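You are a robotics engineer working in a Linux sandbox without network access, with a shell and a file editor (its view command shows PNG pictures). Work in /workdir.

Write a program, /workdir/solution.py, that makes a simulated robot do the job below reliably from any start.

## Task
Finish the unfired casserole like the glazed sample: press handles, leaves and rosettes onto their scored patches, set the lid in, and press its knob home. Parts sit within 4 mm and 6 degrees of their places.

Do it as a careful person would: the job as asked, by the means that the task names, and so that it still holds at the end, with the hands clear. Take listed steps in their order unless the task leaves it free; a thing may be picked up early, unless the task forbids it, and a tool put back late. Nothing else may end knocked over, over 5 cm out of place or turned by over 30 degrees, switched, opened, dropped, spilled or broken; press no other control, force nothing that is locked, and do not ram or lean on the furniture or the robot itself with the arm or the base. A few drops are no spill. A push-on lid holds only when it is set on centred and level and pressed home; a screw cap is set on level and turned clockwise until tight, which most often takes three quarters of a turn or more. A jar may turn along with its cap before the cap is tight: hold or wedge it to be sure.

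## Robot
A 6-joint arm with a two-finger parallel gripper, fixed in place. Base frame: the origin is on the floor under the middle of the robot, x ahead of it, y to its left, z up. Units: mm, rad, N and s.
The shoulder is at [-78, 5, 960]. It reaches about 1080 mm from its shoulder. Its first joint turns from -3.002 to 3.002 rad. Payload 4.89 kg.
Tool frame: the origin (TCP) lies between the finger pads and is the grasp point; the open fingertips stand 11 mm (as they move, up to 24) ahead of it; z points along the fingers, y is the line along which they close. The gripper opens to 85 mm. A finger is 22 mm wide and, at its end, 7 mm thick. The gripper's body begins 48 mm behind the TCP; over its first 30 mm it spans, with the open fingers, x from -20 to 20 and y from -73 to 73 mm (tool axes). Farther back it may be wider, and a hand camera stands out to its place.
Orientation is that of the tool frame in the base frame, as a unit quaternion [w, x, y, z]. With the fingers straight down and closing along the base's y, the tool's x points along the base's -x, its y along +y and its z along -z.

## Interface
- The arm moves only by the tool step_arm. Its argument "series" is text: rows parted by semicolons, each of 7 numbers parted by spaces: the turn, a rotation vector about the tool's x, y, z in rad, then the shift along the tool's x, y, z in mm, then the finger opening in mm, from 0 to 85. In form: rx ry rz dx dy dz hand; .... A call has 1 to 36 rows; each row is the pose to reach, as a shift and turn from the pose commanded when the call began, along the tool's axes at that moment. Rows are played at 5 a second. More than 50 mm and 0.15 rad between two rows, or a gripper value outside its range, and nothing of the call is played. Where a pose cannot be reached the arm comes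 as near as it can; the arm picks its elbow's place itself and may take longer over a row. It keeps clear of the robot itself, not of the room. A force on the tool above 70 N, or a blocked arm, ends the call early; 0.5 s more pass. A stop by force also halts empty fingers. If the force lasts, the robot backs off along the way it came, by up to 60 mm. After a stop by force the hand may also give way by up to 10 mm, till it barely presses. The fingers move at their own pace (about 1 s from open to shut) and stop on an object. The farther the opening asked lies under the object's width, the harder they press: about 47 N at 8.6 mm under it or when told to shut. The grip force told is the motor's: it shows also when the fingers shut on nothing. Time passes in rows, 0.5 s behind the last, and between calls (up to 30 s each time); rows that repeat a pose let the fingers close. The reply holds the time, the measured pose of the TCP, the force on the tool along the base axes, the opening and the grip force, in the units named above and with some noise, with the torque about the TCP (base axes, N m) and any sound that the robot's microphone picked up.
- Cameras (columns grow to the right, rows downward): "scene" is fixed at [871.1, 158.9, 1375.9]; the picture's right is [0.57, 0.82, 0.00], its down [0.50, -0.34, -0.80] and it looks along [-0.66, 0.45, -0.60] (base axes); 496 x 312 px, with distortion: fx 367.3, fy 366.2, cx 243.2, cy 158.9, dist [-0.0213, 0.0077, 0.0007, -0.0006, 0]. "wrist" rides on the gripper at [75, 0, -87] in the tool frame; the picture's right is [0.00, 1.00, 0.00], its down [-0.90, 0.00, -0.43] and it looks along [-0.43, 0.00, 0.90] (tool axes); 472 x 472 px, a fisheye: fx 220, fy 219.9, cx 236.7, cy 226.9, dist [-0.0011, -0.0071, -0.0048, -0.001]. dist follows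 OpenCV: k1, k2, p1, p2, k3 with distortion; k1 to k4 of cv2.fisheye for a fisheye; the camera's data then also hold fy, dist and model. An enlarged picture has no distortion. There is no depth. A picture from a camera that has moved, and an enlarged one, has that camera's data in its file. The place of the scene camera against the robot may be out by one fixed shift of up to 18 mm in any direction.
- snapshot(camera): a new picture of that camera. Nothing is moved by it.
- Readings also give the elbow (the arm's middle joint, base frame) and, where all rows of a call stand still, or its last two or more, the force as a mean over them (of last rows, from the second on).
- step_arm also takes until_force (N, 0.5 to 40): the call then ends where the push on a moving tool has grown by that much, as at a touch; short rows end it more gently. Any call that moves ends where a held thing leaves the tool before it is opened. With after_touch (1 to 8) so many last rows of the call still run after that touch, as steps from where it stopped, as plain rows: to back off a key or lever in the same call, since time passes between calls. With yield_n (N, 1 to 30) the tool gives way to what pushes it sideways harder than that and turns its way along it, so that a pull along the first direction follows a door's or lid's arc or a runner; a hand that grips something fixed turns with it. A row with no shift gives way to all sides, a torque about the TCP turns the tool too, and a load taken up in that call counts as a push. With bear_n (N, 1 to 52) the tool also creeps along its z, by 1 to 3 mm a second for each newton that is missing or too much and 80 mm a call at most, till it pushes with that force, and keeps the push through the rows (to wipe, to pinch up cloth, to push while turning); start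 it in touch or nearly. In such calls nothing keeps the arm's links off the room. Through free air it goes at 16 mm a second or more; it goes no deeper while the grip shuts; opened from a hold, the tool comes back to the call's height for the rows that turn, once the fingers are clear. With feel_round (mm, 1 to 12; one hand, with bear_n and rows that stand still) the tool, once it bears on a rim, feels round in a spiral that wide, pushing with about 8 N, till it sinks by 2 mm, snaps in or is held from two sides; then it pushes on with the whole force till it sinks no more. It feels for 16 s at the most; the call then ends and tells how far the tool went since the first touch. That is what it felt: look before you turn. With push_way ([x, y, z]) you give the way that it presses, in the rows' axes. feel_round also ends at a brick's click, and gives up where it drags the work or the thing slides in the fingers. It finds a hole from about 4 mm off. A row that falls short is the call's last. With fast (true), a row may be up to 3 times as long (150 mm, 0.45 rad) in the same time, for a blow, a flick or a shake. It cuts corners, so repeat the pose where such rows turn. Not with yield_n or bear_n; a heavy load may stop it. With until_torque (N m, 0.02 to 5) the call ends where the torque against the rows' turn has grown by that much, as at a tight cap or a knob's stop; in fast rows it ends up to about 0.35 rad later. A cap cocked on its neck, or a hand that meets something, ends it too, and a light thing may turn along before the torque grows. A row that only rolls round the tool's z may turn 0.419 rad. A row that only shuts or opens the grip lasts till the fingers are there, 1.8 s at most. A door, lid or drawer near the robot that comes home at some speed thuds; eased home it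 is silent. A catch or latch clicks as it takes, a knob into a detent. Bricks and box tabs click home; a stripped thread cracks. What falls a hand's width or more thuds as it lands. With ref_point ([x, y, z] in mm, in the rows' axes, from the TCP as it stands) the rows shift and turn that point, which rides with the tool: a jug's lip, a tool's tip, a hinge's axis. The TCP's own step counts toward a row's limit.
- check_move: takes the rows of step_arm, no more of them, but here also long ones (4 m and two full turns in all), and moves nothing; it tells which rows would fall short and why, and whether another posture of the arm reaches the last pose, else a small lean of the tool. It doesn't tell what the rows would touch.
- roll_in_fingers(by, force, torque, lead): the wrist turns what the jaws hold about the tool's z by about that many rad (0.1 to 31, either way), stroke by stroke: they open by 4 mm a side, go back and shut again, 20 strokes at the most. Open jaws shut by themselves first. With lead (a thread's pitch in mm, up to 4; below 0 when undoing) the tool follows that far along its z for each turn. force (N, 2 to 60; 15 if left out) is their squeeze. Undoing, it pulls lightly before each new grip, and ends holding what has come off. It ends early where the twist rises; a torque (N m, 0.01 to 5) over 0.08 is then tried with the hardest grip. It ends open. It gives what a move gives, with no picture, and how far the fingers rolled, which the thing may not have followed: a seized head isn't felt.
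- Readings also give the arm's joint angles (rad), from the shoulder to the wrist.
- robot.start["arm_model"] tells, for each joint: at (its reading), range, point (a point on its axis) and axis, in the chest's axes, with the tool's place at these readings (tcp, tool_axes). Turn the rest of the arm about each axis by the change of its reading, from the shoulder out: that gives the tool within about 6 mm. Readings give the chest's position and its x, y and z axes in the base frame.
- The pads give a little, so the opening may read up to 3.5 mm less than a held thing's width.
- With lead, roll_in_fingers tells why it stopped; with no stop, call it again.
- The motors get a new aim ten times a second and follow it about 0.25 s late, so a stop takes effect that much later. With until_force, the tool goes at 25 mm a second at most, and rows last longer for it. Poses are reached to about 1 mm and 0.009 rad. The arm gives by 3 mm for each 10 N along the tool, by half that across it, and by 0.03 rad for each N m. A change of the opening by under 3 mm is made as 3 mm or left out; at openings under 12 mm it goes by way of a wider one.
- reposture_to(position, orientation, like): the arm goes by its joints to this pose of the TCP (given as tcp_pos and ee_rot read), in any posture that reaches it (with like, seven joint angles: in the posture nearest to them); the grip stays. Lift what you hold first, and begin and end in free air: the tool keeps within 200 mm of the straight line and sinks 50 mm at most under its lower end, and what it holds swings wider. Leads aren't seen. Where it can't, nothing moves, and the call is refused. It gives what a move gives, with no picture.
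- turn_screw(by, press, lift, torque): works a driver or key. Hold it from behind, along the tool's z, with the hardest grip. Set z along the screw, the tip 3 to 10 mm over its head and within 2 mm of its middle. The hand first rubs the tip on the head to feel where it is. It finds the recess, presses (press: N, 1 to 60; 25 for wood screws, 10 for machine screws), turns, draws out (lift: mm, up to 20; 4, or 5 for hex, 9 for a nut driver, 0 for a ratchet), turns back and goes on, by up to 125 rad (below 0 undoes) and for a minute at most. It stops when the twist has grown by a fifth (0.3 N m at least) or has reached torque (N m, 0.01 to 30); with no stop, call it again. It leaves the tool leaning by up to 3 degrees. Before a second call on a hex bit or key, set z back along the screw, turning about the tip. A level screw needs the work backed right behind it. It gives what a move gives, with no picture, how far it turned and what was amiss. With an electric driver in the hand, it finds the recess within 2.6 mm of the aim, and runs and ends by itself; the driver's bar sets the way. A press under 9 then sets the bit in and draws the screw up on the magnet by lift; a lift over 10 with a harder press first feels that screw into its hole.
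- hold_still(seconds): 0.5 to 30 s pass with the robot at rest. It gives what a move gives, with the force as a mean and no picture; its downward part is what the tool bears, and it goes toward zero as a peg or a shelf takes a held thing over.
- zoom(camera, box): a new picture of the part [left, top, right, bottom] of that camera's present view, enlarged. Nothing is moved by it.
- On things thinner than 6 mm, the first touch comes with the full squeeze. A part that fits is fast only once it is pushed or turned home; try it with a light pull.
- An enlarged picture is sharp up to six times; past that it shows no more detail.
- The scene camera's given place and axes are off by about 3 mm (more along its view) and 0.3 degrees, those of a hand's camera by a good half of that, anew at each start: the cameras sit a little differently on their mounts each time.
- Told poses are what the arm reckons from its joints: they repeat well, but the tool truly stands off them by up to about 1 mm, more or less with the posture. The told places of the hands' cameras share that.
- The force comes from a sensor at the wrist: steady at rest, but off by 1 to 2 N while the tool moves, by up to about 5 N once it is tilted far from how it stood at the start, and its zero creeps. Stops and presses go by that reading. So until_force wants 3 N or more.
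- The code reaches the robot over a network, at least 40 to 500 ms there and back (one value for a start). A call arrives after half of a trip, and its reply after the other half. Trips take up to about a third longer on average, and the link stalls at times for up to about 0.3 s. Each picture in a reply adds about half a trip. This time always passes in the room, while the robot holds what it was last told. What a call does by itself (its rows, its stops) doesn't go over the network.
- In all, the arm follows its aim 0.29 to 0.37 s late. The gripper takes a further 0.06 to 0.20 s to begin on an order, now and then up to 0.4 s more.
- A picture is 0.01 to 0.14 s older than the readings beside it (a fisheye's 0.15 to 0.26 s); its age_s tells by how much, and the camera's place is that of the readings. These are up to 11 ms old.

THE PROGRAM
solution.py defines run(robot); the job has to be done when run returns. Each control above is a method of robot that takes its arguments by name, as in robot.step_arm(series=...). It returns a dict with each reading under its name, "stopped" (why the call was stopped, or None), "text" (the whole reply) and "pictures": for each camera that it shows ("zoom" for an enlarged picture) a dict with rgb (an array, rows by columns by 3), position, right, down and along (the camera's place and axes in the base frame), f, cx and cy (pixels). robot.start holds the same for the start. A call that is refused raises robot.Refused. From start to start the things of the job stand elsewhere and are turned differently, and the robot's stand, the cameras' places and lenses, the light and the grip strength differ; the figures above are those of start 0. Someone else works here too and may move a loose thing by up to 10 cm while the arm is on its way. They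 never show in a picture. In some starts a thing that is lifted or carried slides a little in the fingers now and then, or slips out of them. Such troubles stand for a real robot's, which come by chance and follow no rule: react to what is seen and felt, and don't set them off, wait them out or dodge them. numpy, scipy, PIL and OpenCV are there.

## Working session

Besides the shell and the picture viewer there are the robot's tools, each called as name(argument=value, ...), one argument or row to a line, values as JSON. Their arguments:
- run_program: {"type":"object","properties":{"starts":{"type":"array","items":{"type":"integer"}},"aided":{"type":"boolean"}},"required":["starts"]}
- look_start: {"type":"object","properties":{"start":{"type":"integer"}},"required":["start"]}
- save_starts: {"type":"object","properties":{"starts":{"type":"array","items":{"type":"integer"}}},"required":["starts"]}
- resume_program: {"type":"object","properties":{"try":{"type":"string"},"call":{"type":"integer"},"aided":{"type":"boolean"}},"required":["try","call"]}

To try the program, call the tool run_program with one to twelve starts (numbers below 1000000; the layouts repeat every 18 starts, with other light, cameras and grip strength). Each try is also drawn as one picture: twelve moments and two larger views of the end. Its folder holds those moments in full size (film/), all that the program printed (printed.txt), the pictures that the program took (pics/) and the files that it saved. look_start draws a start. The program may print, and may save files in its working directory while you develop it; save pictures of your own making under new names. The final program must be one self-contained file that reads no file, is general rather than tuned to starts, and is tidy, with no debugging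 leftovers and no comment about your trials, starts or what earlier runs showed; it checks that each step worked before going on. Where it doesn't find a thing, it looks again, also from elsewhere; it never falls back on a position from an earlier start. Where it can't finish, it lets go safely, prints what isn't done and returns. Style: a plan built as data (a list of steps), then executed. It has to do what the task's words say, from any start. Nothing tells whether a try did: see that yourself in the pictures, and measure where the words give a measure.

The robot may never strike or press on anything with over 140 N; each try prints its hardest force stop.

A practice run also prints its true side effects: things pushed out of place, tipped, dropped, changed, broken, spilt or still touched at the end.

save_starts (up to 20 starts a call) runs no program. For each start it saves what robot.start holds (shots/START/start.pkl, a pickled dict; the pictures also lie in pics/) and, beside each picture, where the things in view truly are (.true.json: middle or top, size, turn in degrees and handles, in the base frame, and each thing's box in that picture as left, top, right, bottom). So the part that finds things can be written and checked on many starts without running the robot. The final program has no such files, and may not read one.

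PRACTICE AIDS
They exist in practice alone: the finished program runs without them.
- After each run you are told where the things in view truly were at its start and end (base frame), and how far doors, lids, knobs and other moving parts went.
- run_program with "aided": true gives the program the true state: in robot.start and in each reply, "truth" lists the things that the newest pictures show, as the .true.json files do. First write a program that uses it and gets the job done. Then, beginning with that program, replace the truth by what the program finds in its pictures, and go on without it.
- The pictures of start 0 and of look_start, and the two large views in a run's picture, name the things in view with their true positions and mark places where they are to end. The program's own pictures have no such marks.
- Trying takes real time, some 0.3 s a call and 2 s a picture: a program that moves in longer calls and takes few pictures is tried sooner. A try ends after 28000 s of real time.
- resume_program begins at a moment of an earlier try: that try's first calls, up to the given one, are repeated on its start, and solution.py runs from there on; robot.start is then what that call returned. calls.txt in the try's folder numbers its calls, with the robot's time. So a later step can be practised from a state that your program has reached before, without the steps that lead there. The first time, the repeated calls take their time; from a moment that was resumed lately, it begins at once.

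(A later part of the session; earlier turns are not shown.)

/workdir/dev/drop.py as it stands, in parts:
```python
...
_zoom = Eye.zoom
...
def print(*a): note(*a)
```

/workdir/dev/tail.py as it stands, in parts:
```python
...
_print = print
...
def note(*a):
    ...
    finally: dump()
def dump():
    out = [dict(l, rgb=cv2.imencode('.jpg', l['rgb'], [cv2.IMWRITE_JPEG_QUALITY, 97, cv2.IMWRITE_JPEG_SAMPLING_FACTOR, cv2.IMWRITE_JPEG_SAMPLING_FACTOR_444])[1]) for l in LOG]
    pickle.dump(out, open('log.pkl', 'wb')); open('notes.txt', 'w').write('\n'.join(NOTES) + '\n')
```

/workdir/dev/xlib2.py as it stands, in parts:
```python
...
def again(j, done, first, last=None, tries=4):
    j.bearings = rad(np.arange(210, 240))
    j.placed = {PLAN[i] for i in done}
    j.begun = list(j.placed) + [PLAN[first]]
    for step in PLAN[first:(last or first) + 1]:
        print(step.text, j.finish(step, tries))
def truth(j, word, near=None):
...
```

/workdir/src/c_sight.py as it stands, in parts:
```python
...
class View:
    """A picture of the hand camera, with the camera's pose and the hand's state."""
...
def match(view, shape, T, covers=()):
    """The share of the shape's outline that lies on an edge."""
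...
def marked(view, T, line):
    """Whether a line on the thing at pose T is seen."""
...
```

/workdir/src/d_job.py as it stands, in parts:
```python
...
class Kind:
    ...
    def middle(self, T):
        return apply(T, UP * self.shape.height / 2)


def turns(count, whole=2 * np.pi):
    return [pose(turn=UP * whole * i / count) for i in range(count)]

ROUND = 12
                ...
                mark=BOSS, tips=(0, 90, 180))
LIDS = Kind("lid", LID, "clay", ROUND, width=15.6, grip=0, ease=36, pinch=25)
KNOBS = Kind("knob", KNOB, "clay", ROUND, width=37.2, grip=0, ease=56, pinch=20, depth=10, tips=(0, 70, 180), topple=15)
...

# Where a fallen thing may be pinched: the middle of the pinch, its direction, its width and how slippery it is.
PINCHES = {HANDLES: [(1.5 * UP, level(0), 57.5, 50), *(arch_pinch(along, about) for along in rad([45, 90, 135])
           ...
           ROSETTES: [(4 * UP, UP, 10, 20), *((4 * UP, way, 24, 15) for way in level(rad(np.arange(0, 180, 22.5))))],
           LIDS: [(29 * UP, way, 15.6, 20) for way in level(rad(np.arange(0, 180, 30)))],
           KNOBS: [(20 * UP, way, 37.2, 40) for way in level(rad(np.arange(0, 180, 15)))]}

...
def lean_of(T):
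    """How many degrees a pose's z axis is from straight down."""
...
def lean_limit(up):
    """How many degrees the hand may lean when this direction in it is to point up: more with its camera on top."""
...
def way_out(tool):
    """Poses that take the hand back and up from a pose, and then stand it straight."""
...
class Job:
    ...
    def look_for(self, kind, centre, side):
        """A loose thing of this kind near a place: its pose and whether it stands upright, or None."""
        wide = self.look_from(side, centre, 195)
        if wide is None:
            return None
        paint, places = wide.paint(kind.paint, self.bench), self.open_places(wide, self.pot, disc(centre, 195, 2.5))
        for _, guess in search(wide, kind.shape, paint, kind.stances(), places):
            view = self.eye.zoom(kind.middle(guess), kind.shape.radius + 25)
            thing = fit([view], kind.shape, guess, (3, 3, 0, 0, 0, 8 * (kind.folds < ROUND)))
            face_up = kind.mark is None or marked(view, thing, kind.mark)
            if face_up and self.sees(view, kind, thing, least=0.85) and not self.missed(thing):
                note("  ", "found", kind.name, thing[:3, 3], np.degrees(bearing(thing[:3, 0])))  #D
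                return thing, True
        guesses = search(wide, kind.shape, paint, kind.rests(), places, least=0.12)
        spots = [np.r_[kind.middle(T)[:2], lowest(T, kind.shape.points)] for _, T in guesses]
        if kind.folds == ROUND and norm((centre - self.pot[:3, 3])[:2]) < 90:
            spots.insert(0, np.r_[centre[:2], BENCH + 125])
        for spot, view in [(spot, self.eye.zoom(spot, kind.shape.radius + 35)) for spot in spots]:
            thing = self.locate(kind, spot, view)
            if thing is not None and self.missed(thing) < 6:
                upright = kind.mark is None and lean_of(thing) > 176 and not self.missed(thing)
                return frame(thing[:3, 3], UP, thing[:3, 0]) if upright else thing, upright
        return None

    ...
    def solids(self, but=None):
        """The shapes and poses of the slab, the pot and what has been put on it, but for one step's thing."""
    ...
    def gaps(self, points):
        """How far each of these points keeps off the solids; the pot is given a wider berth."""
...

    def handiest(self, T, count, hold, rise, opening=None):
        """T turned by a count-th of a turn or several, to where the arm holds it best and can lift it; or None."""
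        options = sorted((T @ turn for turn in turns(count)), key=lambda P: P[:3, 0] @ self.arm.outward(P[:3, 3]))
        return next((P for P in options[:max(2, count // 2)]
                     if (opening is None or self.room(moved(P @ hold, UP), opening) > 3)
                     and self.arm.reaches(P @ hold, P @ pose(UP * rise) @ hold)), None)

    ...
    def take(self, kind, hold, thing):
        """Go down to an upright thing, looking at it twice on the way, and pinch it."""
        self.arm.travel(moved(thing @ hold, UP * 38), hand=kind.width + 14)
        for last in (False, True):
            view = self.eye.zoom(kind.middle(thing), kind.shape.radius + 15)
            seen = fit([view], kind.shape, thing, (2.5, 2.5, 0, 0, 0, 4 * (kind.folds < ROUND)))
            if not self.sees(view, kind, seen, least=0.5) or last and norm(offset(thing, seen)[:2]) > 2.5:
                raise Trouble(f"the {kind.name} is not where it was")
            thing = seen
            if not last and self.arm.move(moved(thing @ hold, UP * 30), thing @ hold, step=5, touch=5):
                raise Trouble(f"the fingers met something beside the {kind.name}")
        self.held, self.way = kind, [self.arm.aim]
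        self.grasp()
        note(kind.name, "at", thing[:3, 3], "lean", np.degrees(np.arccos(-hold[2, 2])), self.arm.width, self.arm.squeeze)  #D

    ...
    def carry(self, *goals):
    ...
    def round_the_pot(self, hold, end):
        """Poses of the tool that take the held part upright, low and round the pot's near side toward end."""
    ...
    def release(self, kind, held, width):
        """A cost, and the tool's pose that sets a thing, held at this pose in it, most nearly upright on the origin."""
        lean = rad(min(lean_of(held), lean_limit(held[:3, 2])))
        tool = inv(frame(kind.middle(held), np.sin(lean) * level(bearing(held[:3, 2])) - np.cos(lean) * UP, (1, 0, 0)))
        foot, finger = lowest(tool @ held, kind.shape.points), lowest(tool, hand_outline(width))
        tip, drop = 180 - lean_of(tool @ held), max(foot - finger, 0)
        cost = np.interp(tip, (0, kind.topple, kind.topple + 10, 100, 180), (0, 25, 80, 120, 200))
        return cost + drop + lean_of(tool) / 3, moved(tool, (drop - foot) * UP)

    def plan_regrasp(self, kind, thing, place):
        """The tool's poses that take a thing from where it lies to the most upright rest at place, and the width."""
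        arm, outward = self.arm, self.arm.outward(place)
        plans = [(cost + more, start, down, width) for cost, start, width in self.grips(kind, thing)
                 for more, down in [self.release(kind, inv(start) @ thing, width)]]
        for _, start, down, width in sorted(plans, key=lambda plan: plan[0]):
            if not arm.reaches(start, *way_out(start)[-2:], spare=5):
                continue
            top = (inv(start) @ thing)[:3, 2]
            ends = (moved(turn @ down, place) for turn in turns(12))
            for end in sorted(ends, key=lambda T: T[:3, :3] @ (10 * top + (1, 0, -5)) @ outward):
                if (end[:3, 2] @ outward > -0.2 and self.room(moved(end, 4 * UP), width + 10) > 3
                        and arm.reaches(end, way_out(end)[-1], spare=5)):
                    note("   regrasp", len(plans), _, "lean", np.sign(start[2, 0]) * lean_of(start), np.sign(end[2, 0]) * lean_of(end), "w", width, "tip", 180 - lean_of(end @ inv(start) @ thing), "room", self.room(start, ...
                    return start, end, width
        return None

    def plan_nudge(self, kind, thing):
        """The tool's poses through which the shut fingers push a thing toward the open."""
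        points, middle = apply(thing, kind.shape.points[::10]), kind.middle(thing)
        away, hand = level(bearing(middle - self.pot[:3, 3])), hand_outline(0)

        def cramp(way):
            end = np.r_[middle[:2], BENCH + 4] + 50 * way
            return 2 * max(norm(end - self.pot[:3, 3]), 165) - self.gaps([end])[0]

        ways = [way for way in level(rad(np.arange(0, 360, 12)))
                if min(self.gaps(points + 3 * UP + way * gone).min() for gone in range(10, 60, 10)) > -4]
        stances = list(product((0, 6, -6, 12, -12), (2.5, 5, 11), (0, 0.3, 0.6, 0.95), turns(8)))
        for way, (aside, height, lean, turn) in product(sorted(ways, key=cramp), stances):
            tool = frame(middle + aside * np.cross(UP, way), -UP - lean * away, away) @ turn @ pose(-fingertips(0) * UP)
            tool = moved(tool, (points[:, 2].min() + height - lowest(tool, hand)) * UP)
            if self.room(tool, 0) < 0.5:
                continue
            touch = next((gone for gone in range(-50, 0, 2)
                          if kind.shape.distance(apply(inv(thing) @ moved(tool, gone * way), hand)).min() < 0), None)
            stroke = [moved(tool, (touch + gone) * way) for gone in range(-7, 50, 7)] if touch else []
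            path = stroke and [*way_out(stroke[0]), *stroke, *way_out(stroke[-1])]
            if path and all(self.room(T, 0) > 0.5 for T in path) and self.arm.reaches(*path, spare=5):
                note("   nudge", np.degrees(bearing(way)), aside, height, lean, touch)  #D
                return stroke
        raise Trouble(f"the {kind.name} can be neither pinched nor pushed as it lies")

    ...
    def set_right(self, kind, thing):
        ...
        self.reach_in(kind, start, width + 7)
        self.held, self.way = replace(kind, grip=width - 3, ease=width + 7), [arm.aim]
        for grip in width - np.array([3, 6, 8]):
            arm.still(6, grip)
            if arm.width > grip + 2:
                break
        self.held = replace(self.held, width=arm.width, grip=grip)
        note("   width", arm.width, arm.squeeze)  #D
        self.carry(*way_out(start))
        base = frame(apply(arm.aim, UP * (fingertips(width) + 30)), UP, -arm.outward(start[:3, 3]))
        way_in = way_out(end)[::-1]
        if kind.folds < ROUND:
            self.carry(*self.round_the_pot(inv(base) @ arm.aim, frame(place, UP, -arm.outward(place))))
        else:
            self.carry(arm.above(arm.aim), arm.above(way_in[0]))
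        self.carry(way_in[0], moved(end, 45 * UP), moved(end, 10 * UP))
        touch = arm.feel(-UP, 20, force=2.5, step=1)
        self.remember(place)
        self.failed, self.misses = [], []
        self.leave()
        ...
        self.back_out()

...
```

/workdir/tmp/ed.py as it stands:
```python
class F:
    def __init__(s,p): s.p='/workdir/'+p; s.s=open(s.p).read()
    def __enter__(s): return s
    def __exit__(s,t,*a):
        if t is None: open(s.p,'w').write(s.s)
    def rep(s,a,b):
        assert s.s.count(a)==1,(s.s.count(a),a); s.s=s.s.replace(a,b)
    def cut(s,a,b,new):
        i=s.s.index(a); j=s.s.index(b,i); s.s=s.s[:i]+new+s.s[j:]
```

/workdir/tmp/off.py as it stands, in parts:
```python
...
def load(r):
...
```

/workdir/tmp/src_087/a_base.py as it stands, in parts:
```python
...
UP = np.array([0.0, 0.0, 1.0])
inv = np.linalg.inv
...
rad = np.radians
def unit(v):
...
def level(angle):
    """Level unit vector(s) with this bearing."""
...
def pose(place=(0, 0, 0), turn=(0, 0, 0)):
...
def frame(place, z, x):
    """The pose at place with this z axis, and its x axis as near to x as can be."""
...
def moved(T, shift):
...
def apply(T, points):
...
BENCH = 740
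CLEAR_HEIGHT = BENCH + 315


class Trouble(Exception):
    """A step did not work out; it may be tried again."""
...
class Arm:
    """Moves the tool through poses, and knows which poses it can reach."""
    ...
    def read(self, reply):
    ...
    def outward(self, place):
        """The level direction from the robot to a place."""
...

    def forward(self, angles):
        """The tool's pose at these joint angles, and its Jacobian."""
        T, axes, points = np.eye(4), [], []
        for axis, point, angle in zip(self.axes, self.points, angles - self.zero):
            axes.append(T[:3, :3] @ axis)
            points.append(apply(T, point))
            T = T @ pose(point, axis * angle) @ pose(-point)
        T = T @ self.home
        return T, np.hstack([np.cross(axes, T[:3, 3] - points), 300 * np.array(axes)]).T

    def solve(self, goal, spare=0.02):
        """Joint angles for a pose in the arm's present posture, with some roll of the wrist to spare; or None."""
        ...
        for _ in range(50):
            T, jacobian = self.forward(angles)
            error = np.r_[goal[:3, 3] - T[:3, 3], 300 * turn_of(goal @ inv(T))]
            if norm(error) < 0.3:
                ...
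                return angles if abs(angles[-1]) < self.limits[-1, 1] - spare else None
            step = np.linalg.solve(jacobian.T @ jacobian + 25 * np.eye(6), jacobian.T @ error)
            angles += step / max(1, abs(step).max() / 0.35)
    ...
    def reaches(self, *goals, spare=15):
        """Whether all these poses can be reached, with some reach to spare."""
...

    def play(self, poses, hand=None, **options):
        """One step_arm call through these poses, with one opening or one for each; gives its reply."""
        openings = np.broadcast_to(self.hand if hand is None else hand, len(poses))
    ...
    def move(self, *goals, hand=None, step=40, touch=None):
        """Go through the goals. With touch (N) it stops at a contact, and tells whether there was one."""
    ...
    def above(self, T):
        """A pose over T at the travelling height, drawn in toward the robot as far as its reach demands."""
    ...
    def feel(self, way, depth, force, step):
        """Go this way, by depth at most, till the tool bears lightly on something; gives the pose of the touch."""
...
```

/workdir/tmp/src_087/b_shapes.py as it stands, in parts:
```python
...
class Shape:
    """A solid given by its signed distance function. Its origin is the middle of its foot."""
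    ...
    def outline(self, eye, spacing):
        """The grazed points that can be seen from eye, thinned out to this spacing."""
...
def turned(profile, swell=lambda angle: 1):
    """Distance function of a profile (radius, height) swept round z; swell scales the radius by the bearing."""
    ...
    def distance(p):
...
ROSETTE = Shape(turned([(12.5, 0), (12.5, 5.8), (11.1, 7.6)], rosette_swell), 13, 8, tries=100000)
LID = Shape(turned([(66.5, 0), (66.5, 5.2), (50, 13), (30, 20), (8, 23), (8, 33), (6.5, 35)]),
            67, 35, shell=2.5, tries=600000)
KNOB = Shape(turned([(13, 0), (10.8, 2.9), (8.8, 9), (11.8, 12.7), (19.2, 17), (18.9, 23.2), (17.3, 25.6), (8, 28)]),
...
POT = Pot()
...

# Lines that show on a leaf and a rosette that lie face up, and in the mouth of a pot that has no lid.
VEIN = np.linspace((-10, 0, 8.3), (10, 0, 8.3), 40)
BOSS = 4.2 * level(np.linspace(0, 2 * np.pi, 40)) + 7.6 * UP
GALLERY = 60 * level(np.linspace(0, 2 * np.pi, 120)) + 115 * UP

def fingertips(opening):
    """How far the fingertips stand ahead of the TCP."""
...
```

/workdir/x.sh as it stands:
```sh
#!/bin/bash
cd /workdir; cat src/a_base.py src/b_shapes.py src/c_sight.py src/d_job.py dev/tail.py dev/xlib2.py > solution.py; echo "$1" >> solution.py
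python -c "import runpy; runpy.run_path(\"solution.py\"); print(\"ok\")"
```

View /workdir/runs/097_start82/film.png

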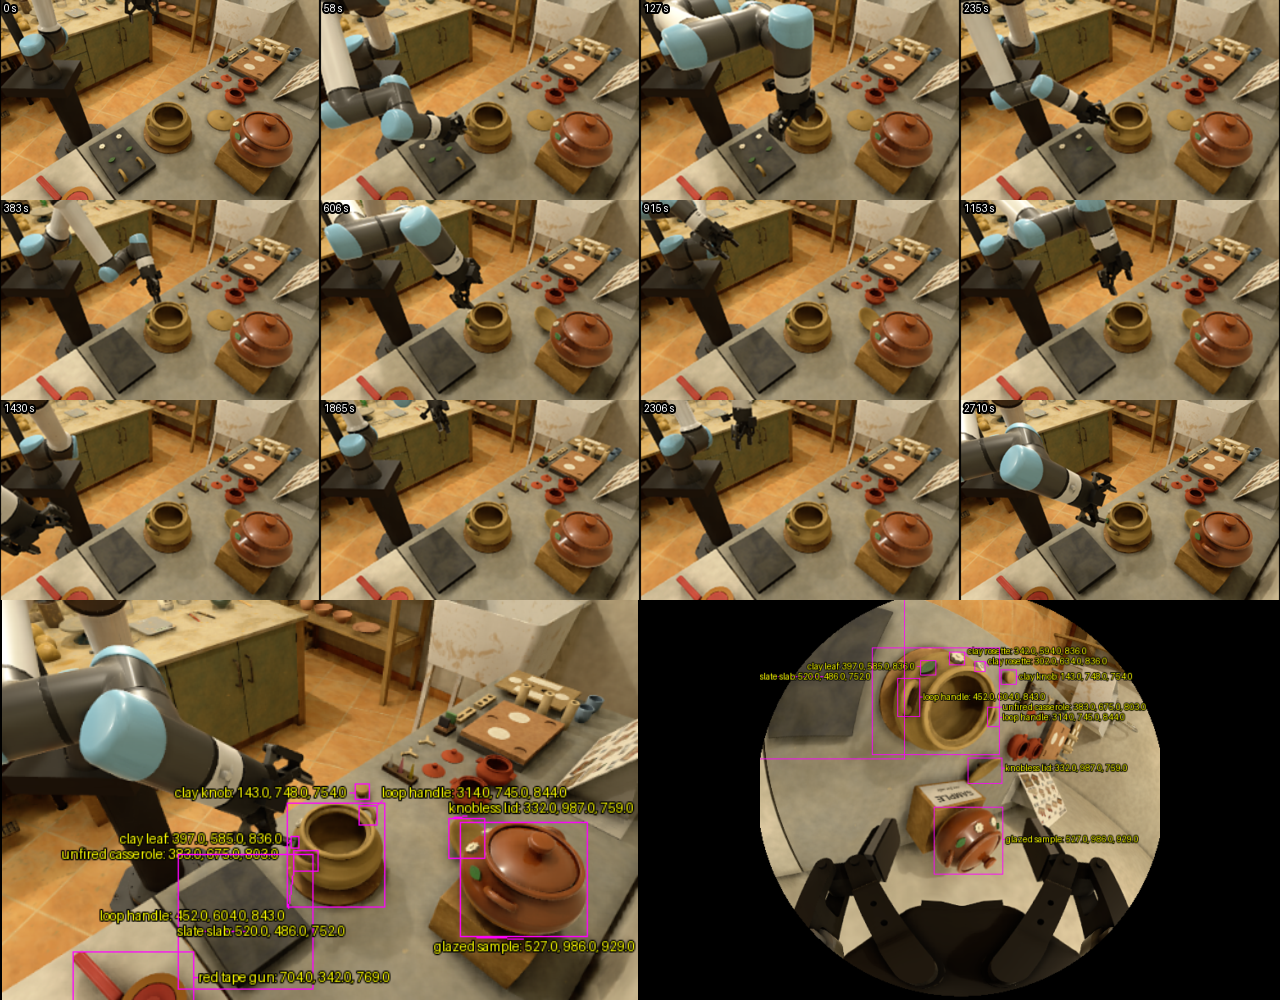

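```bash
cd /workdir && grep -n -i "left\|stop\|thud" runs/097_start82/calls.txt | head; sed -n 205,260p runs/097_start82/calls.txt | paste -sd' ' | sed 's/ s / /g; s/step_arm/S;/g; s/zoom/Z;/g'; ls runs/097_start82/pics | grep png | sed -n 85,110p | paste -sd' '
```

```text
205 431.3 S; 206 433.4 S; 207 433.5 Z; 208 433.8 Z; 209 440.9 S; 210 441.0 Z; 211 441.3 Z; 212 447.2 S; 213 447.3 Z; 214 447.6 Z; 215 449.7 S; 216 449.9 Z; 217 450.1 Z; 218 456.5 S; 219 456.6 Z; 220 456.9 Z; 221 464.2 S; 222 464.4 Z; 223 467.1 S; 224 467.2 Z; 225 469.9 S; 226 475.1 S; 227 477.1 S; 228 479.3 S; 229 481.2 S; 230 482.6 S; 231 488.2 S; 232 488.3 Z; 233 488.6 Z; 234 491.0 S; 235 491.1 Z; 236 491.4 Z; 237 498.2 S; 238 498.3 Z; 239 498.6 Z; 240 498.8 Z; 241 499.1 Z; 242 499.9 Z; 243 500.1 Z; 244 500.3 Z; 245 500.6 Z; 246 500.8 Z; 247 510.9 S; 248 511.0 Z; 249 513.2 S; 250 513.3 Z; 251 520.1 S; 252 520.2 Z; 253 522.4 S; 254 522.5 Z; 255 528.8 S; 256 528.9 Z; 257 531.0 S; 258 531.2 Z; 259 537.6 S; 260 537.7 Z;
142_zoom.png 145_zoom.png 146_zoom.png 148_zoom.png 150_zoom.png 155_zoom.png 161_zoom.png 162_zoom.png 165_zoom.png 166_zoom.png 171_zoom.png 172_zoom.png 175_zoom.png 176_zoom.png 178_zoom.png 180_zoom.png 185_zoom.png 190_zoom.png 191_zoom.png 194_zoom.png 195_zoom.png 202_zoom.png 203_zoom.png 206_zoom.png 207_zoom.png 209_zoom.png
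```

```bash
cd /workdir && ls runs/097_start82/pics | grep png | awk -F_ '$1>=221 && $1<=250' | paste -sd' '; python - <<'E'
import cv2,glob,numpy as np
fs=[f for f in sorted(glob.glob('/workdir/runs/097_start82/pics/*_zoom.png')) if int(f.split('/')[-1].split('_')[0]) in (218,237,238,239,247,249)]
im=[cv2.resize(cv2.imread(f),(400,400)) for f in fs]
while len(im)<6: im.append(im[0]*0)
cv2.imwrite('/workdir/tmp/m.png',np.vstack([np.hstack(im[:3]),np.hstack(im[3:6])]))
E
```

```text
221_zoom.png 224_zoom.png 225_zoom.png 231_zoom.png 232_zoom.png 234_zoom.png 235_zoom.png 238_zoom.png 239_zoom.png 243_zoom.png 244_zoom.png 246_zoom.png 247_zoom.png 249_zoom.png 250_zoom.png
```

```bash
cd /workdir && ls runs/097_start82/pics | grep png | awk -F_ '$1+0>=250 && $1+0<=285' | paste -sd' '; python - <<'E'
import cv2,glob,numpy as np
fs=sorted((int(f.split('/')[-1].split('_')[0]),f) for f in glob.glob('/workdir/runs/097_start82/pics/*_zoom.png'))
im=[]
for n,f in fs:
    if 230<=n and len(im)<20:
        i=cv2.resize(cv2.imread(f),(240,240)); cv2.putText(i,str(n),(3,16),0,0.6,(0,0,255),2); im.append(i)
cv2.imwrite('/workdir/tmp/m.png',np.vstack([np.hstack(im[k:k+5]) for k in range(0,20,5)]))
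E
```

```text
250_zoom.png 252_zoom.png 253_zoom.png 256_zoom.png 257_zoom.png 259_zoom.png 261_zoom.png 270_zoom.png 271_zoom.png 273_zoom.png 274_zoom.png 276_zoom.png 277_zoom.png 278_zoom.png 279_zoom.png 280_zoom.png 281_zoom.png 282_zoom.png 283_zoom.png 284_zoom.png
```

View /workdir/tmp/m.png

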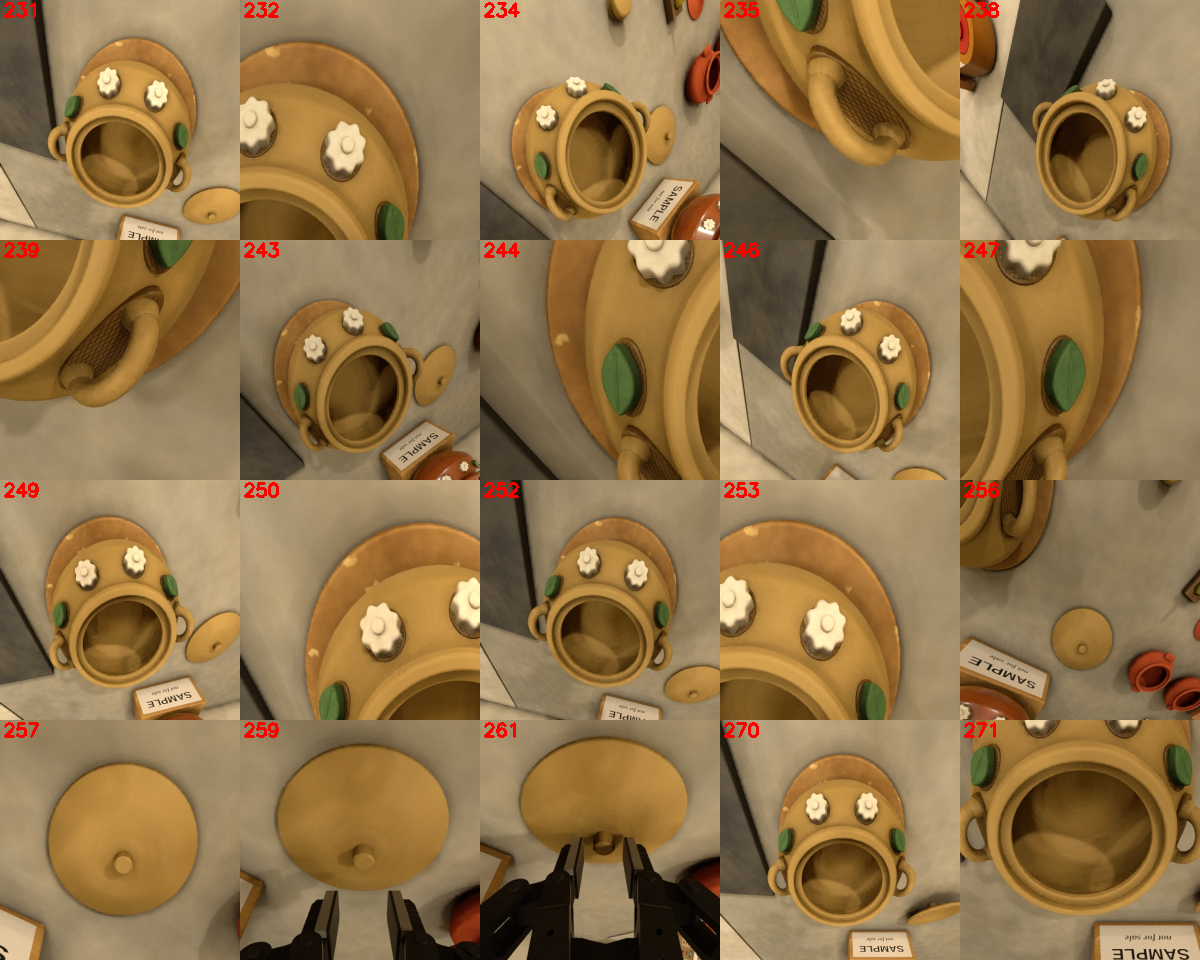

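```bash
cd /workdir && python - <<'E'
import cv2,glob,numpy as np
fs=sorted((int(f.split('/')[-1].split('_')[0]),f) for f in glob.glob('/workdir/runs/097_start82/pics/*_zoom.png'))
im=[]
for n,f in fs:
    if n in (276,277,281) or 285<=n and len(im)<8:
        i=cv2.resize(cv2.imread(f),(300,300)); cv2.putText(i,str(n),(3,16),0,0.6,(0,0,255),2); im.append(i)
cv2.imwrite('/workdir/tmp/m.png',np.vstack([np.hstack(im[k:k+4]) for k in range(0,8,4)]))
E
sed -n 268,286p src/d_job.py; cat d.sh dn.sh; ls dev
```

```text
            buried = np.mean(self.gaps(apply(T, shape.points[::20])) < -3.5)
            return edges - 1.5 * buried + 0.2 * any(marks) - 0.1 * bool(marks)

        guesses = [moved(rest, spot + self.chance.normal(0, shape.radius / 5, 3) * (1, 1, 0))
                   for rest in kind.rests() * (6 // len(kind.tips))]
        guesses = [refit(T, shape.radius / 4, 0, 15) for T in guesses]
        guesses = [T for T in guesses if self.sees(view, kind, T, covers, least=0.65)]
        if not guesses:
            return None
        middle = kind.middle(max(guesses, key=merit))
        others = (self.look_from(side, middle, shape.radius + 30) for side in self.slants(middle))
        views += islice(filter(None, others), 2)
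        thing = refit(max((refit(T, 2, 6, 12) for T in guesses), key=merit), 1, 1, 4)
        note("  ", "locate", kind.name, kind.middle(thing), np.degrees(np.arccos(thing[2, 2])), merit(thing), [match(v, shape, thing, covers) for v in views])  #D
        sure = len(views) > 1 and merit(thing) > 0.7 and self.sees(view, kind, thing, covers)
        return self.settled(kind, thing) if sure else None

    def settled(self, kind, thing):
        """The thing brought to rest on the bench, the bat or the slab, if it nearly does."""
#!/bin/bash
# d.sh STEPS DROPS
cd /workdir; cat src/a_base.py src/b_shapes.py src/c_sight.py src/d_job.py dev/tail.py > solution.py; echo "STEPS=$1; DROPS=$2" >> solution.py; cat dev/drop.py >> solution.py
python -c "import runpy; runpy.run_path(\"solution.py\"); print(\"ok\")"
python tmp/dn.py $1 ${2:-40} all | grep -E "##|RG|nudge|FAILED|!" | sed -E 's/ e-?[0-9.]+,-?[0-9.]+,-?[0-9.]+//g; s/ m[0-9.]+//g' | cut -c1-${3:-600}
common.py
drop.py
e1.py
e10.py
e11.py
e12.py
e13.py
e14.py
e15.py
e16.py
e17.py
e18.py
e19.py
e2.py
e20.py
e21.py
e22.py
e23.py
e3.py
e4.py
e5.py
e6.py
e7.py
e8.py
e9.py
job1.py
job_x.py
lib0.py
lib1.py
s1.py
tail.py
trial.py
trial_last.py
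x1.py
x2.py
xlib.py
xlib2.py
y1.py
y2.py
y3.py
y4.py
y5.py
```

View /workdir/tmp/m.png

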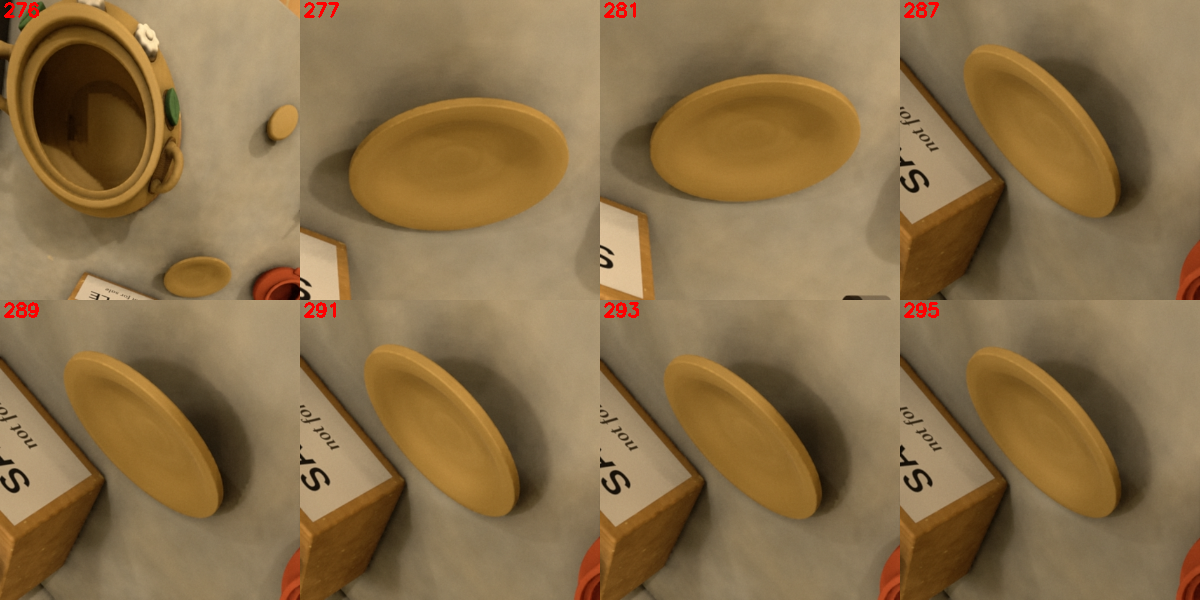

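```bash
cd /workdir && cat > tmp/e3.py <<'E'
from ed import F
with F('src/b_shapes.py') as f:
    f.rep("""LID = Shape(turned([(66.5, 0), (66.5, 5.2), (50, 13), (30, 20), (8, 23), (8, 33), (6.5, 35)]),
            67, 35, shell=2.5, tries=600000)""","""LID = Shape(turned([(8, 15), (28, 12), (46, 6), (58, 0), (66.5, 0), (66.5, 5.2), (50, 13), (30, 20), (8, 23), (8, 33),
                    (6.5, 35)]), 67, 35, shell=2.5, tries=600000)""")
    f.rep("on a leaf and a rosette that lie face up","on a leaf, a rosette and a lid that lie face up")
    f.rep("GALLERY = ","STUB = 7.5 * level(np.linspace(0, 2 * np.pi, 40)) + 34 * UP\nGALLERY = ")
E
cd tmp && python e3.py && cd .. && cat > tmp/load.py <<'E'
import sys,pickle,glob,re,types,json
src=''.join(open(f'/workdir/src/{f}.py').read() for f in ('a_base','b_shapes','c_sight','d_job'))
src='\n'.join(l for l in src.split('\n') if not l.endswith('#D') or '"mark"' in l)
M=types.ModuleType('M'); sys.modules['M']=M; exec(src,M.__dict__); globals().update({k:v for k,v in M.__dict__.items() if not k.startswith('__')})
np.set_printoptions(precision=2,suppress=True,linewidth=200)
def V(l): return View(dict(l,rgb=cv2.imdecode(l['rgb'],1)),l['tool'],l['w'],l['mount'])
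def runs(s): return sorted(sum((glob.glob(f'/workdir/runs/{r}_*') for r in s.split(',')),[]))
E
cat > tmp/l1.py <<'E'
from load import *
OLD=Shape(turned([(66.5, 0), (66.5, 5.2), (50, 13), (30, 20), (8, 23), (8, 33), (6.5, 35)]),67, 35, shell=2.5, tries=600000)
def one(d):
    out=[]
    for l in pickle.load(open(d+'/log.pkl','rb')):
        f=[f for f in l['fits'] if f[0]=='LID']
        if len(f)==1 and l.get('seen',(0,))[0]>0.85 and not (l['tag'].startswith('is_done') and l.get('mark',0)>0.22):
            v=V(l); T=f[0][1]; marked(v,T,STUB); m=v.picture['log']['mark']; marked(v,T@pose((25,0,-10)),STUB)
            out.append((l['tag'].split()[0],m,v.picture['log']['mark'],match(v,LID,T)-match(v,OLD,T),len(v.outline(LID,T)[0])/len(v.outline(OLD,T)[0])))
    return out
from multiprocessing import Pool
with Pool(4) as p: R=sum(p.map(one,runs('078,079,087,093')),[])
for t in {r[0] for r in R}:
    A=np.array([r[1:] for r in R if r[0]==t]); print(t,len(A),*np.percentile(A,[0,10,50,100],axis=0).T)
E
cd tmp && python l1.py
```

```text
take 103 [0.38 0.42 0.48 0.75] [-0.02  0.01  0.03  0.08] [-0.  0.  0.  0.] [0.99 1.   1.   1.  ]
is_done 89 [0.1  0.13 0.58 0.75] [-0.02 -0.    0.03  0.09] [0. 0. 0. 0.] [1. 1. 1. 1.]
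measure_hold 45 [0.24 0.37 0.45 0.51] [0.   0.01 0.03 0.07] [0. 0. 0. 0.] [1. 1. 1. 1.]
look_for 54 [0.52 0.7  0.74 0.8 ] [0.02 0.04 0.07 0.12] [0. 0. 0. 0.] [1. 1. 1. 1.]
```

```bash
cd /workdir && cat > tmp/e4.py <<'E'
from ed import F
with F('src/d_job.py') as f:
    f.rep("""grip=0, ease=36, pinch=25)""","""grip=0, ease=36, pinch=25, mark=STUB, tips=(0, 153.6), topple=70)""")
    f.rep("""        return apply(T, UP * self.shape.height / 2)
""","""        return apply(T, UP * self.shape.height / 2)

    def face_up(self, view, T):
        return self.mark is None or marked(view, T, self.mark)
""")
    f.rep("""            face_up = kind.mark is None or marked(view, thing, kind.mark)
            if face_up and self.sees""","""            if kind.face_up(view, thing) and self.sees""")
    f.rep("upright = kind.mark is None and lean_of(thing) > 176 and","upright = lean_of(thing) > 176 and kind.face_up(view, thing) and")
    f.rep("""# Where a fallen thing may be pinched""",'''def rim_pinch(spoke):
    """A pinch of the lid's rim by its two faces, in this direction from its middle."""
    return 54.4 * spoke + 6.4 * UP, unit(0.47 * spoke + UP), 11, 80


# Where a fallen thing may be pinched''')
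    f.rep("""           LIDS: [(29 * UP, way, 15.6, 20) for way in level(rad(np.arange(0, 180, 30)))],
""","""           LIDS: [*((29 * UP, way, 15.6, 20) for way in level(rad(np.arange(0, 180, 30)))),
                  *map(rim_pinch, level(rad(np.arange(0, 360, 15))))],
""")
    f.rep("min(lean_of(held), lean_limit(held[:3, 2]))","min(lean_of(held), 68 if kind is LIDS else lean_limit(held[:3, 2]))")
    f.cut("        self.carry(*way_out(start))\n","        touch = arm.feel(-UP, 20","""        way, over = way_out(start), way_out(end)[-1]
        if kind.folds < ROUND:
            self.carry(*way)
            base = frame(apply(arm.aim, UP * (fingertips(width) + 30)), UP, -arm.outward(start[:3, 3]))
            self.carry(*self.round_the_pot(inv(base) @ arm.aim, frame(place, UP, -arm.outward(place))))
        else:
            self.carry(*way[:-1])
            self.carry(arm.above(way[-1]), arm.above(over))
        self.carry(over, moved(end, 45 * UP), moved(end, 10 * UP))
""")
E
cd tmp && python e4.py && cd .. && awk '$1>=255 && $1<=272' runs/097_start82/calls.txt | paste -sd' '; python -c "
import json;print({k:v for k,v in json.load(open('/workdir/runs/097_start82/pics/270_zoom.json')).items() if k in('t','time','age_s')})"; ./x.sh 'def body(j): again(j, range(6), 6, 7, tries=4)'
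```

```text
255 528.8 s step_arm 256 528.9 s zoom 257 531.0 s step_arm 258 531.2 s zoom 259 537.6 s step_arm 260 537.7 s zoom 261 539.9 s step_arm 262 540.0 s zoom 263 546.4 s step_arm 264 546.5 s zoom 265 548.6 s step_arm 266 548.8 s zoom 267 558.2 s step_arm 268 558.3 s zoom 269 558.6 s zoom 270 558.9 s zoom 271 559.1 s zoom 272 559.4 s zoom
{'age_s': 0.229}
ok
```

resume_program(
  try="097_start82",
  call=231,
)

```text
start 82: the program ran to its end; ended at 501 s after 6 calls; force stops 0; side effects: none; picture: runs/098_start82/film.png
truly, at the start (base frame, mm): loop handle middle [555.0, 568.0, 780.0], turned 41.0 degrees; loop handle middle [607.0, 508.0, 780.0], turned 41.0 degrees; clay leaf middle [494.0, 516.0, 769.0], turned -49.0 degrees; clay leaf middle [546.0, 455.0, 769.0], turned -49.0 degrees; clay rosette middle [434.0, 464.0, 769.0], turned -49.0 degrees; clay rosette middle [486.0, 403.0, 769.0], turned -49.0 degrees; knobless lid middle [301.0, 934.0, 757.0], turned 103.0 degrees; clay knob middle [143.0, 748.0, 754.0], turned -154.0 degrees
truly, at the end (base frame, mm): loop handle middle [314.0, 745.0, 844.0], turned 45.0 degrees; loop handle middle [452.0, 604.0, 843.0], turned 45.0 degrees; clay leaf middle [294.0, 688.0, 836.0], turned -99.0 degrees; clay leaf middle [397.0, 585.0, 836.0], turned -171.0 degrees; clay rosette middle [302.0, 634.0, 836.0], turned 27.0 degrees; clay rosette middle [342.0, 594.0, 836.0], turned 63.0 degrees; knobless lid middle [312.0, 939.0, 759.0], turned -68.0 degrees; clay knob middle [143.0, 748.0, 754.0], turned -154.0 degrees; unfired casserole middle [383.0, 675.0, 803.0], turned -45.0 degrees; glazed sample middle [527.0, 986.0, 929.0], turned -45.0 degrees; sample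 plinth middle [527.0, 986.0, 795.0], turned -45.0 degrees; slate slab middle [520.0, 486.0, 752.0], turned -49.0 degrees
truly, parts that move: brown carton left top flap turns from 90 (shut) to 0 (open) degrees: 0 at the start, 0 to 0 on the way, 0 at the end; brown carton left wall turns from 90 (shut) to 0 (open) degrees: 2 at the start, 2 to 2 on the way, 2 at the end
 815, in survey
    if self.measure_pot(pot):
       ~~~~~~~~~~~~~~~~^^^^^
  File "solution.py", line 824, in measure_pot
    pot = facing(view, fit([view], POT, pot, (8, 8, 0, 0, 0, 0)), spots)
  File "solution.py", line 614, in facing
    return min((pot @ pose(turn=UP * angle) for angle in rad(np.arange(360))), key=misfit)
  File "solution.py", line 612, in misfit
    painted = sum(sample(paint, view.project(apply(T, place))) for paint, place in spots)
  File "solution.py", line 612, in <genexpr>
    painted = sum(sample(paint, view.project(apply(T, place))) for paint, place in spots)
                  ~~~~~~^^^^^^^^^^^^^^^^^^^^^^^^^^^^^^^^^^^^^^
  File "solution.py", line 414, in sample
    return values[:count].reshape(*pixels.shape[:-1], *image.shape[2:])
           ~~~~~~~~~~~~~~~~~~~~~~^^^^^^^^^^^^^^^^^^^^^^^^^^^^^^^^^^^^^^
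TypeError: reshape() takes exactly 1 argument (0 given)
 #2 c4
```

```bash
cd /workdir && cat > tmp/e5.py <<'E'
from ed import F
with F('src/c_sight.py') as f:
    f.rep("values[:count].reshape(*pixels.shape[:-1], *image.shape[2:])","values[:count].reshape(pixels.shape[:-1] + image.shape[2:])")
with F('dev/tail.py') as f:
    f.rep("def dump():\n","""HIT = set(); _file = note.__code__.co_filename
def _line(code, n):
    if code.co_filename == _file: HIT.add((code.co_qualname.split('.<locals>')[0], n))
    return sys.monitoring.DISABLE
try:
    sys.monitoring.use_tool_id(3, 'cov'); sys.monitoring.register_callback(3, sys.monitoring.events.LINE, _line); sys.monitoring.set_events(3, sys.monitoring.events.LINE)
except Exception as e: _print(e)
def dump():
    pickle.dump(HIT, open('hit.pkl', 'wb'))
""")
E
cd tmp && python e5.py && cd .. && ./x.sh 'def body(j): again(j, range(6), 6, 7, tries=4)'
```

```text
ok
```

resume_program(
  try="097_start82",
  call=231,
)

```text
start 82: the program ran to its end; ended at 965 s after 203 calls; force stops 0; side effects: none; picture: runs/099_start82/film.png
truly, at the start (base frame, mm): loop handle middle [555.0, 568.0, 780.0], turned 41.0 degrees; loop handle middle [607.0, 508.0, 780.0], turned 41.0 degrees; clay leaf middle [494.0, 516.0, 769.0], turned -49.0 degrees; clay leaf middle [546.0, 455.0, 769.0], turned -49.0 degrees; clay rosette middle [434.0, 464.0, 769.0], turned -49.0 degrees; clay rosette middle [486.0, 403.0, 769.0], turned -49.0 degrees; knobless lid middle [301.0, 934.0, 757.0], turned 103.0 degrees; clay knob middle [143.0, 748.0, 754.0], turned -154.0 degrees
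truly, at the end (base frame, mm): loop handle middle [289.0, 807.0, 747.0], turned 63.0 degrees; loop handle middle [374.0, 535.0, 747.0], turned -105.0 degrees; clay leaf middle [303.0, 702.0, 836.0], turned -100.0 degrees; clay leaf middle [406.0, 599.0, 836.0], turned -172.0 degrees; clay rosette middle [312.0, 648.0, 836.0], turned 27.0 degrees; clay rosette middle [351.0, 608.0, 836.0], turned 63.0 degrees; knobless lid middle [323.0, 966.0, 759.0], turned -68.0 degrees; clay knob middle [143.0, 749.0, 754.0], turned -153.0 degrees; white witness cone middle [33.0, 839.0, 774.0], turned -45.0 degrees; pink witness cone middle [58.0, 864.0, 774.0], turned -45.0 degrees; yellow witness cone middle [84.0, 890.0, 774.0], turned -45.0 degrees; dark cone rack middle [57.0, 863.0, 748.0], turned 45.0 degrees; unfired casserole middle [392.0, 689.0, 803.0], turned -45.0 degrees; little red lid middle [32.0, 965.0, 753.0], turned -45.0 degrees; three-point stilt middle [-44.0, 911.0, 746.0], turned -45.0 degrees; little red pot middle [158.0, 1030.0, 769.0], turned -45.0 degrees
set the lid in: the fingers met something beside the lid #22 c38
letting go: the arm was stopped: stopped in row 1: the arm was blocked (forearm on something outside); the commanded pose is now the measured one #22 c39
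set the lid in: the fingers met something beside the lid #39 c68
set the lid in: the fingers met something beside the lid #56 c97
set the lid in: the fingers met something beside the lid #73 c126
set the lid in 0.00 #73 c128
press the knob home: the lid is not seen in the casserole #80 c141
press the knob home: the lid is not seen in the casserole #87 c159
press the knob home: the lid is not seen in the casserole #94 c177
press the knob home: the lid is not seen in the casserole #101 c195
press the knob home 0.00 #101 c201
```

```bash
cd /workdir && cut -c1-130 runs/099_start82/notes.txt | head -50
```

```text
survey 0.81,0.33,0.78,0.44 #1 c2
   lid 334.0,975.7 415.0,255.7 #1 c2
   knob 145.0,747.7 82.0,879.7 #1 c2
pot 381.6,674.6 -135.1 mount -1.0,-1.2,0.5 0.83,0.82,0.86 #5 c11
   check -2.2,3.6,0.0,0.0 0.59,1.00 #7 c14
   check 2.0,-1.6,0.0,0.0 0.85,1.00 #9 c17
   locate lid 312.1,941.5,757.1 154.4 0.90 1.00,0.90,0.80 #21 c32
   regrasp 399.0 49.0 lean 51.6 -68.0 w 11.0 tip 35.3 room 8.9 #22 c34
set the lid in: the fingers met something beside the lid #22 c38
letting go: the arm was stopped: stopped in row 1: the arm was blocked (forearm on something outside); the commanded pose is now t
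   check 2.3,0.0,0.0,-0.0 0.75,1.00 #24 c43
   check 1.9,-1.2,0.0,0.0 0.82,1.00 #26 c46
   locate lid 313.8,945.8,756.9 154.5 0.88 1.00,0.83,0.82 #38 c61
   regrasp 378.0 49.2 lean 50.3 -68.0 w 11.0 tip 37.3 room 18.3 #39 c63
set the lid in: the fingers met something beside the lid #39 c68
   check 3.0,0.4,0.0,-0.0 0.75,1.00 #41 c73
   check 2.0,-1.4,0.0,-0.0 0.78,1.00 #43 c76
   locate lid 315.5,949.6,756.9 154.5 0.90 1.00,0.87,0.83 #55 c91
   regrasp 329.0 109.0 lean 51.7 -68.0 w 11.0 tip 35.3 room 9.9 #56 c93
set the lid in: the fingers met something beside the lid #56 c97
   check 2.6,-0.1,0.0,-0.0 0.74,1.00 #58 c102
   check 1.9,-1.3,0.0,0.0 0.79,1.00 #60 c105
   locate lid 317.0,953.5,757.0 154.5 0.90 1.00,0.88,0.83 #72 c120
   regrasp 204.0 114.2 lean -41.9 68.0 w 11.0 tip 45.4 room 10.8 #73 c122
set the lid in: the fingers met something beside the lid #73 c126
set the lid in 0.00 #73 c128
   found knob 142.9,747.4,740.0 0.00 #75 c132
knob at 142.7,747.8,740.0 lean 0.00 37.7 38.4 #77 c137
   in hand 0.6,-0.1,0.8,-0.0,0.5 #78 c139
   lid 0.96,0.27 #80 c141
press the knob home: the lid is not seen in the casserole #80 c141
   found knob 143.1,747.1,740.0 0.00 #82 c150
knob at 142.7,748.0,740.0 lean 0.00 37.7 38.6 #84 c155
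   in hand 0.3,-0.0,0.1,0.0,0.4 #85 c157
   lid 0.86,0.65 #87 c159
press the knob home: the lid is not seen in the casserole #87 c159
   found knob 142.9,748.1,740.0 0.00 #89 c168
knob at 142.8,748.5,740.0 lean 0.00 37.7 37.6 #91 c173
   in hand -0.5,-0.6,-0.3,-0.0,0.3 #92 c175
   lid 0.86,0.65 #94 c177
press the knob home: the lid is not seen in the casserole #94 c177
   found knob 142.6,748.6,740.0 0.00 #96 c186
knob at 142.3,748.9,740.0 lean 0.00 37.7 38.9 #98 c191
   in hand 0.2,-0.3,-0.5,-0.0,0.1 #99 c193
   lid 0.47,0.54 #101 c195
press the knob home: the lid is not seen in the casserole #101 c195
press the knob home 0.00 #101 c201
```

```bash
cd /workdir && python - <<'E'
import pickle,glob,numpy as np
s=pickle.load(open(sorted(glob.glob('shots/*/start.pkl'))[0],'rb')); m=s['arm_model']
for p,a in zip(m['point'],m['axis']): print(p,a)
print(m['tcp'],s['elbow'])
E
cat > tmp/e6.py <<'E'
from ed import F
with F('src/a_base.py') as f:
    f.cut("    def forward(self, angles):","    def solve(",'''    def forward(self, angles):
        """The tool's pose at these joint angles, and the joints' axes and places."""
        T, axes, points = np.eye(4), [], []
        for axis, point, angle in zip(self.axes, self.points, angles - self.zero):
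            axes.append(T[:3, :3] @ axis)
            points.append(apply(T, point))
            T = T @ pose(point, axis * angle) @ pose(-point)
        return T @ self.home, np.array(axes), np.array(points)

''')
    f.rep("""            T, jacobian = self.forward(angles)
""","""            T, axes, points = self.forward(angles)
""")
    f.rep("""            step = np.linalg.solve(""","""            jacobian = np.hstack([np.cross(axes, T[:3, 3] - points), 300 * axes]).T
            step = np.linalg.solve(""")
    f.rep("""    def play(self, poses""",'''    def links(self, goal):
        """Points along the middle of the forearm and the wrist, with the tool at a pose that it reaches."""
        points = self.forward(self.solve(goal))[2]
        return np.linspace(points[2:-1], points[3:], 15).reshape(-1, 3)

    def play(self, poses''')
with F('src/d_job.py') as f:
    f.rep("""    def handiest(self""",'''    def reaches(self, *goals, spare=5):
        """Whether the arm gets to all these poses with its links well off the solids."""
        arm = self.arm
        return arm.reaches(*goals, spare=spare) and all(self.gaps(arm.links(T)).min() > LINK_RADIUS for T in goals)

    def handiest(self''')
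    f.rep("self.arm.reaches(P @ hold, P @ pose(UP * rise) @ hold)","self.reaches(P @ hold, P @ pose(UP * rise) @ hold, spare=15)")
    f.rep("        arm, outward = self.arm, self.arm.outward(place)\n","        outward = self.arm.outward(place)\n")
    f.rep("arm.reaches(start, *way_out(start)[-2:], spare=5)","self.reaches(start, *way_out(start)[2:])")
    f.rep("arm.reaches(end, way_out(end)[-1], spare=5)","self.reaches(end, *way_out(end)[2::2])")
    f.rep("self.arm.reaches(*path, spare=5)","self.reaches(*path)")
    f.rep("""> 2:
            raise Trouble(f"the fingers met""","""> 2:
            arm.move(*(T for T in (*way[::-1], leaning) if T[2, 3] > arm.tool[2, 3] + 3), above)
            raise Trouble(f"the fingers met""")
with F('src/a_base.py') as f:
    f.rep("CLEAR_HEIGHT = BENCH + 315\n","CLEAR_HEIGHT = BENCH + 315\nLINK_RADIUS = 62\n")
E
cd tmp && python e6.py && cat > l2.py <<'E'
from load import *
class R: pass
def one(d):
    n=int(d.split('start')[1]); r=R(); r.start=pickle.load(open(sorted(glob.glob('/workdir/shots/*/start.pkl'))[0],'rb')); a=Arm(r); out=[]; pot=None
    for l in pickle.load(open(d+'/log.pkl','rb')):
        for f in l['fits']:
            if f[0]=='POT': pot=f[1]
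        q=a.solve(l['tool'])
        if q is None or pot is None: continue
        a.angles=q; P=a.links(l['tool']); out.append((l['tag'].split()[0]+' '+(l['fits'][0][0] if l['fits'] else ''),POT.distance(apply(inv(pot),P)).min(),P[:,2].min()-BENCH))
    return out
from multiprocessing import Pool
with Pool(4) as p: Rr=sum(p.map(one,runs('087,093')),[])
for t in sorted({r[0] for r in Rr}):
    A=np.array([r[1:] for r in Rr if r[0]==t])
    if A[:,0].min()<250: print(t,len(A),A.min(0))
E
python l2.py
```

```text
[60.0, 0.0, 0.0] [0.0, 0.0, 1.0]
[-77.9, 4.9, 0.0] [-0.9994, 0.0357, 0.0]
[-77.9, 4.9, 0.0] [0.0, 0.0, 0.0]
[52.2, -23.2, 424.4] [-0.9994, 0.0357, 0.0]
[65.7, 355.9, 325.4] [0.9994, -0.0357, 0.0]
[-61.2, 360.4, 325.4] [-0.0357, -0.9994, -0.0013]
[-57.6, 460.5, 225.5] [0.0008, 0.0012, -1.0]
[-57.4, 460.7, 83.5] [51.8, -22.9, 1384.0]
look_at_patch HANDLE 134 [160.92 203.26]
look_at_patch LEAF 115 [158.18 209.25]
look_at_patch POT 359 [158.42 203.26]
look_at_patch ROSETTE 110 [159.04 207.95]
look_from ROSETTE 4 [249.41 279.81]
measure_hold KNOB 24 [219.13 336.99]
measure_hold LID 24 [195.54 320.76]
press_on POT 145 [203.31 233.24]
sight_mouth POT 48 [195.42 320.76]
sight_stub  24 [219.05 336.99]
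take HANDLE 100 [126.98 183.66]
take KNOB 48 [ 98.32 165.61]
take LEAF 98 [126.99 192.6 ]
take LID 57 [ 88.18 174.82]
take ROSETTE 98 [133.16 193.4 ]
```

```bash
cd /workdir && sed -i 's/        print(step.text, j.finish(step, tries))/        if not j.finish(step, tries): return print("FAILED", step.text)/' dev/xlib2.py && ./x.sh 'def body(j): again(j, range(6), 6, 7, tries=3)'
```

```text
ok
```

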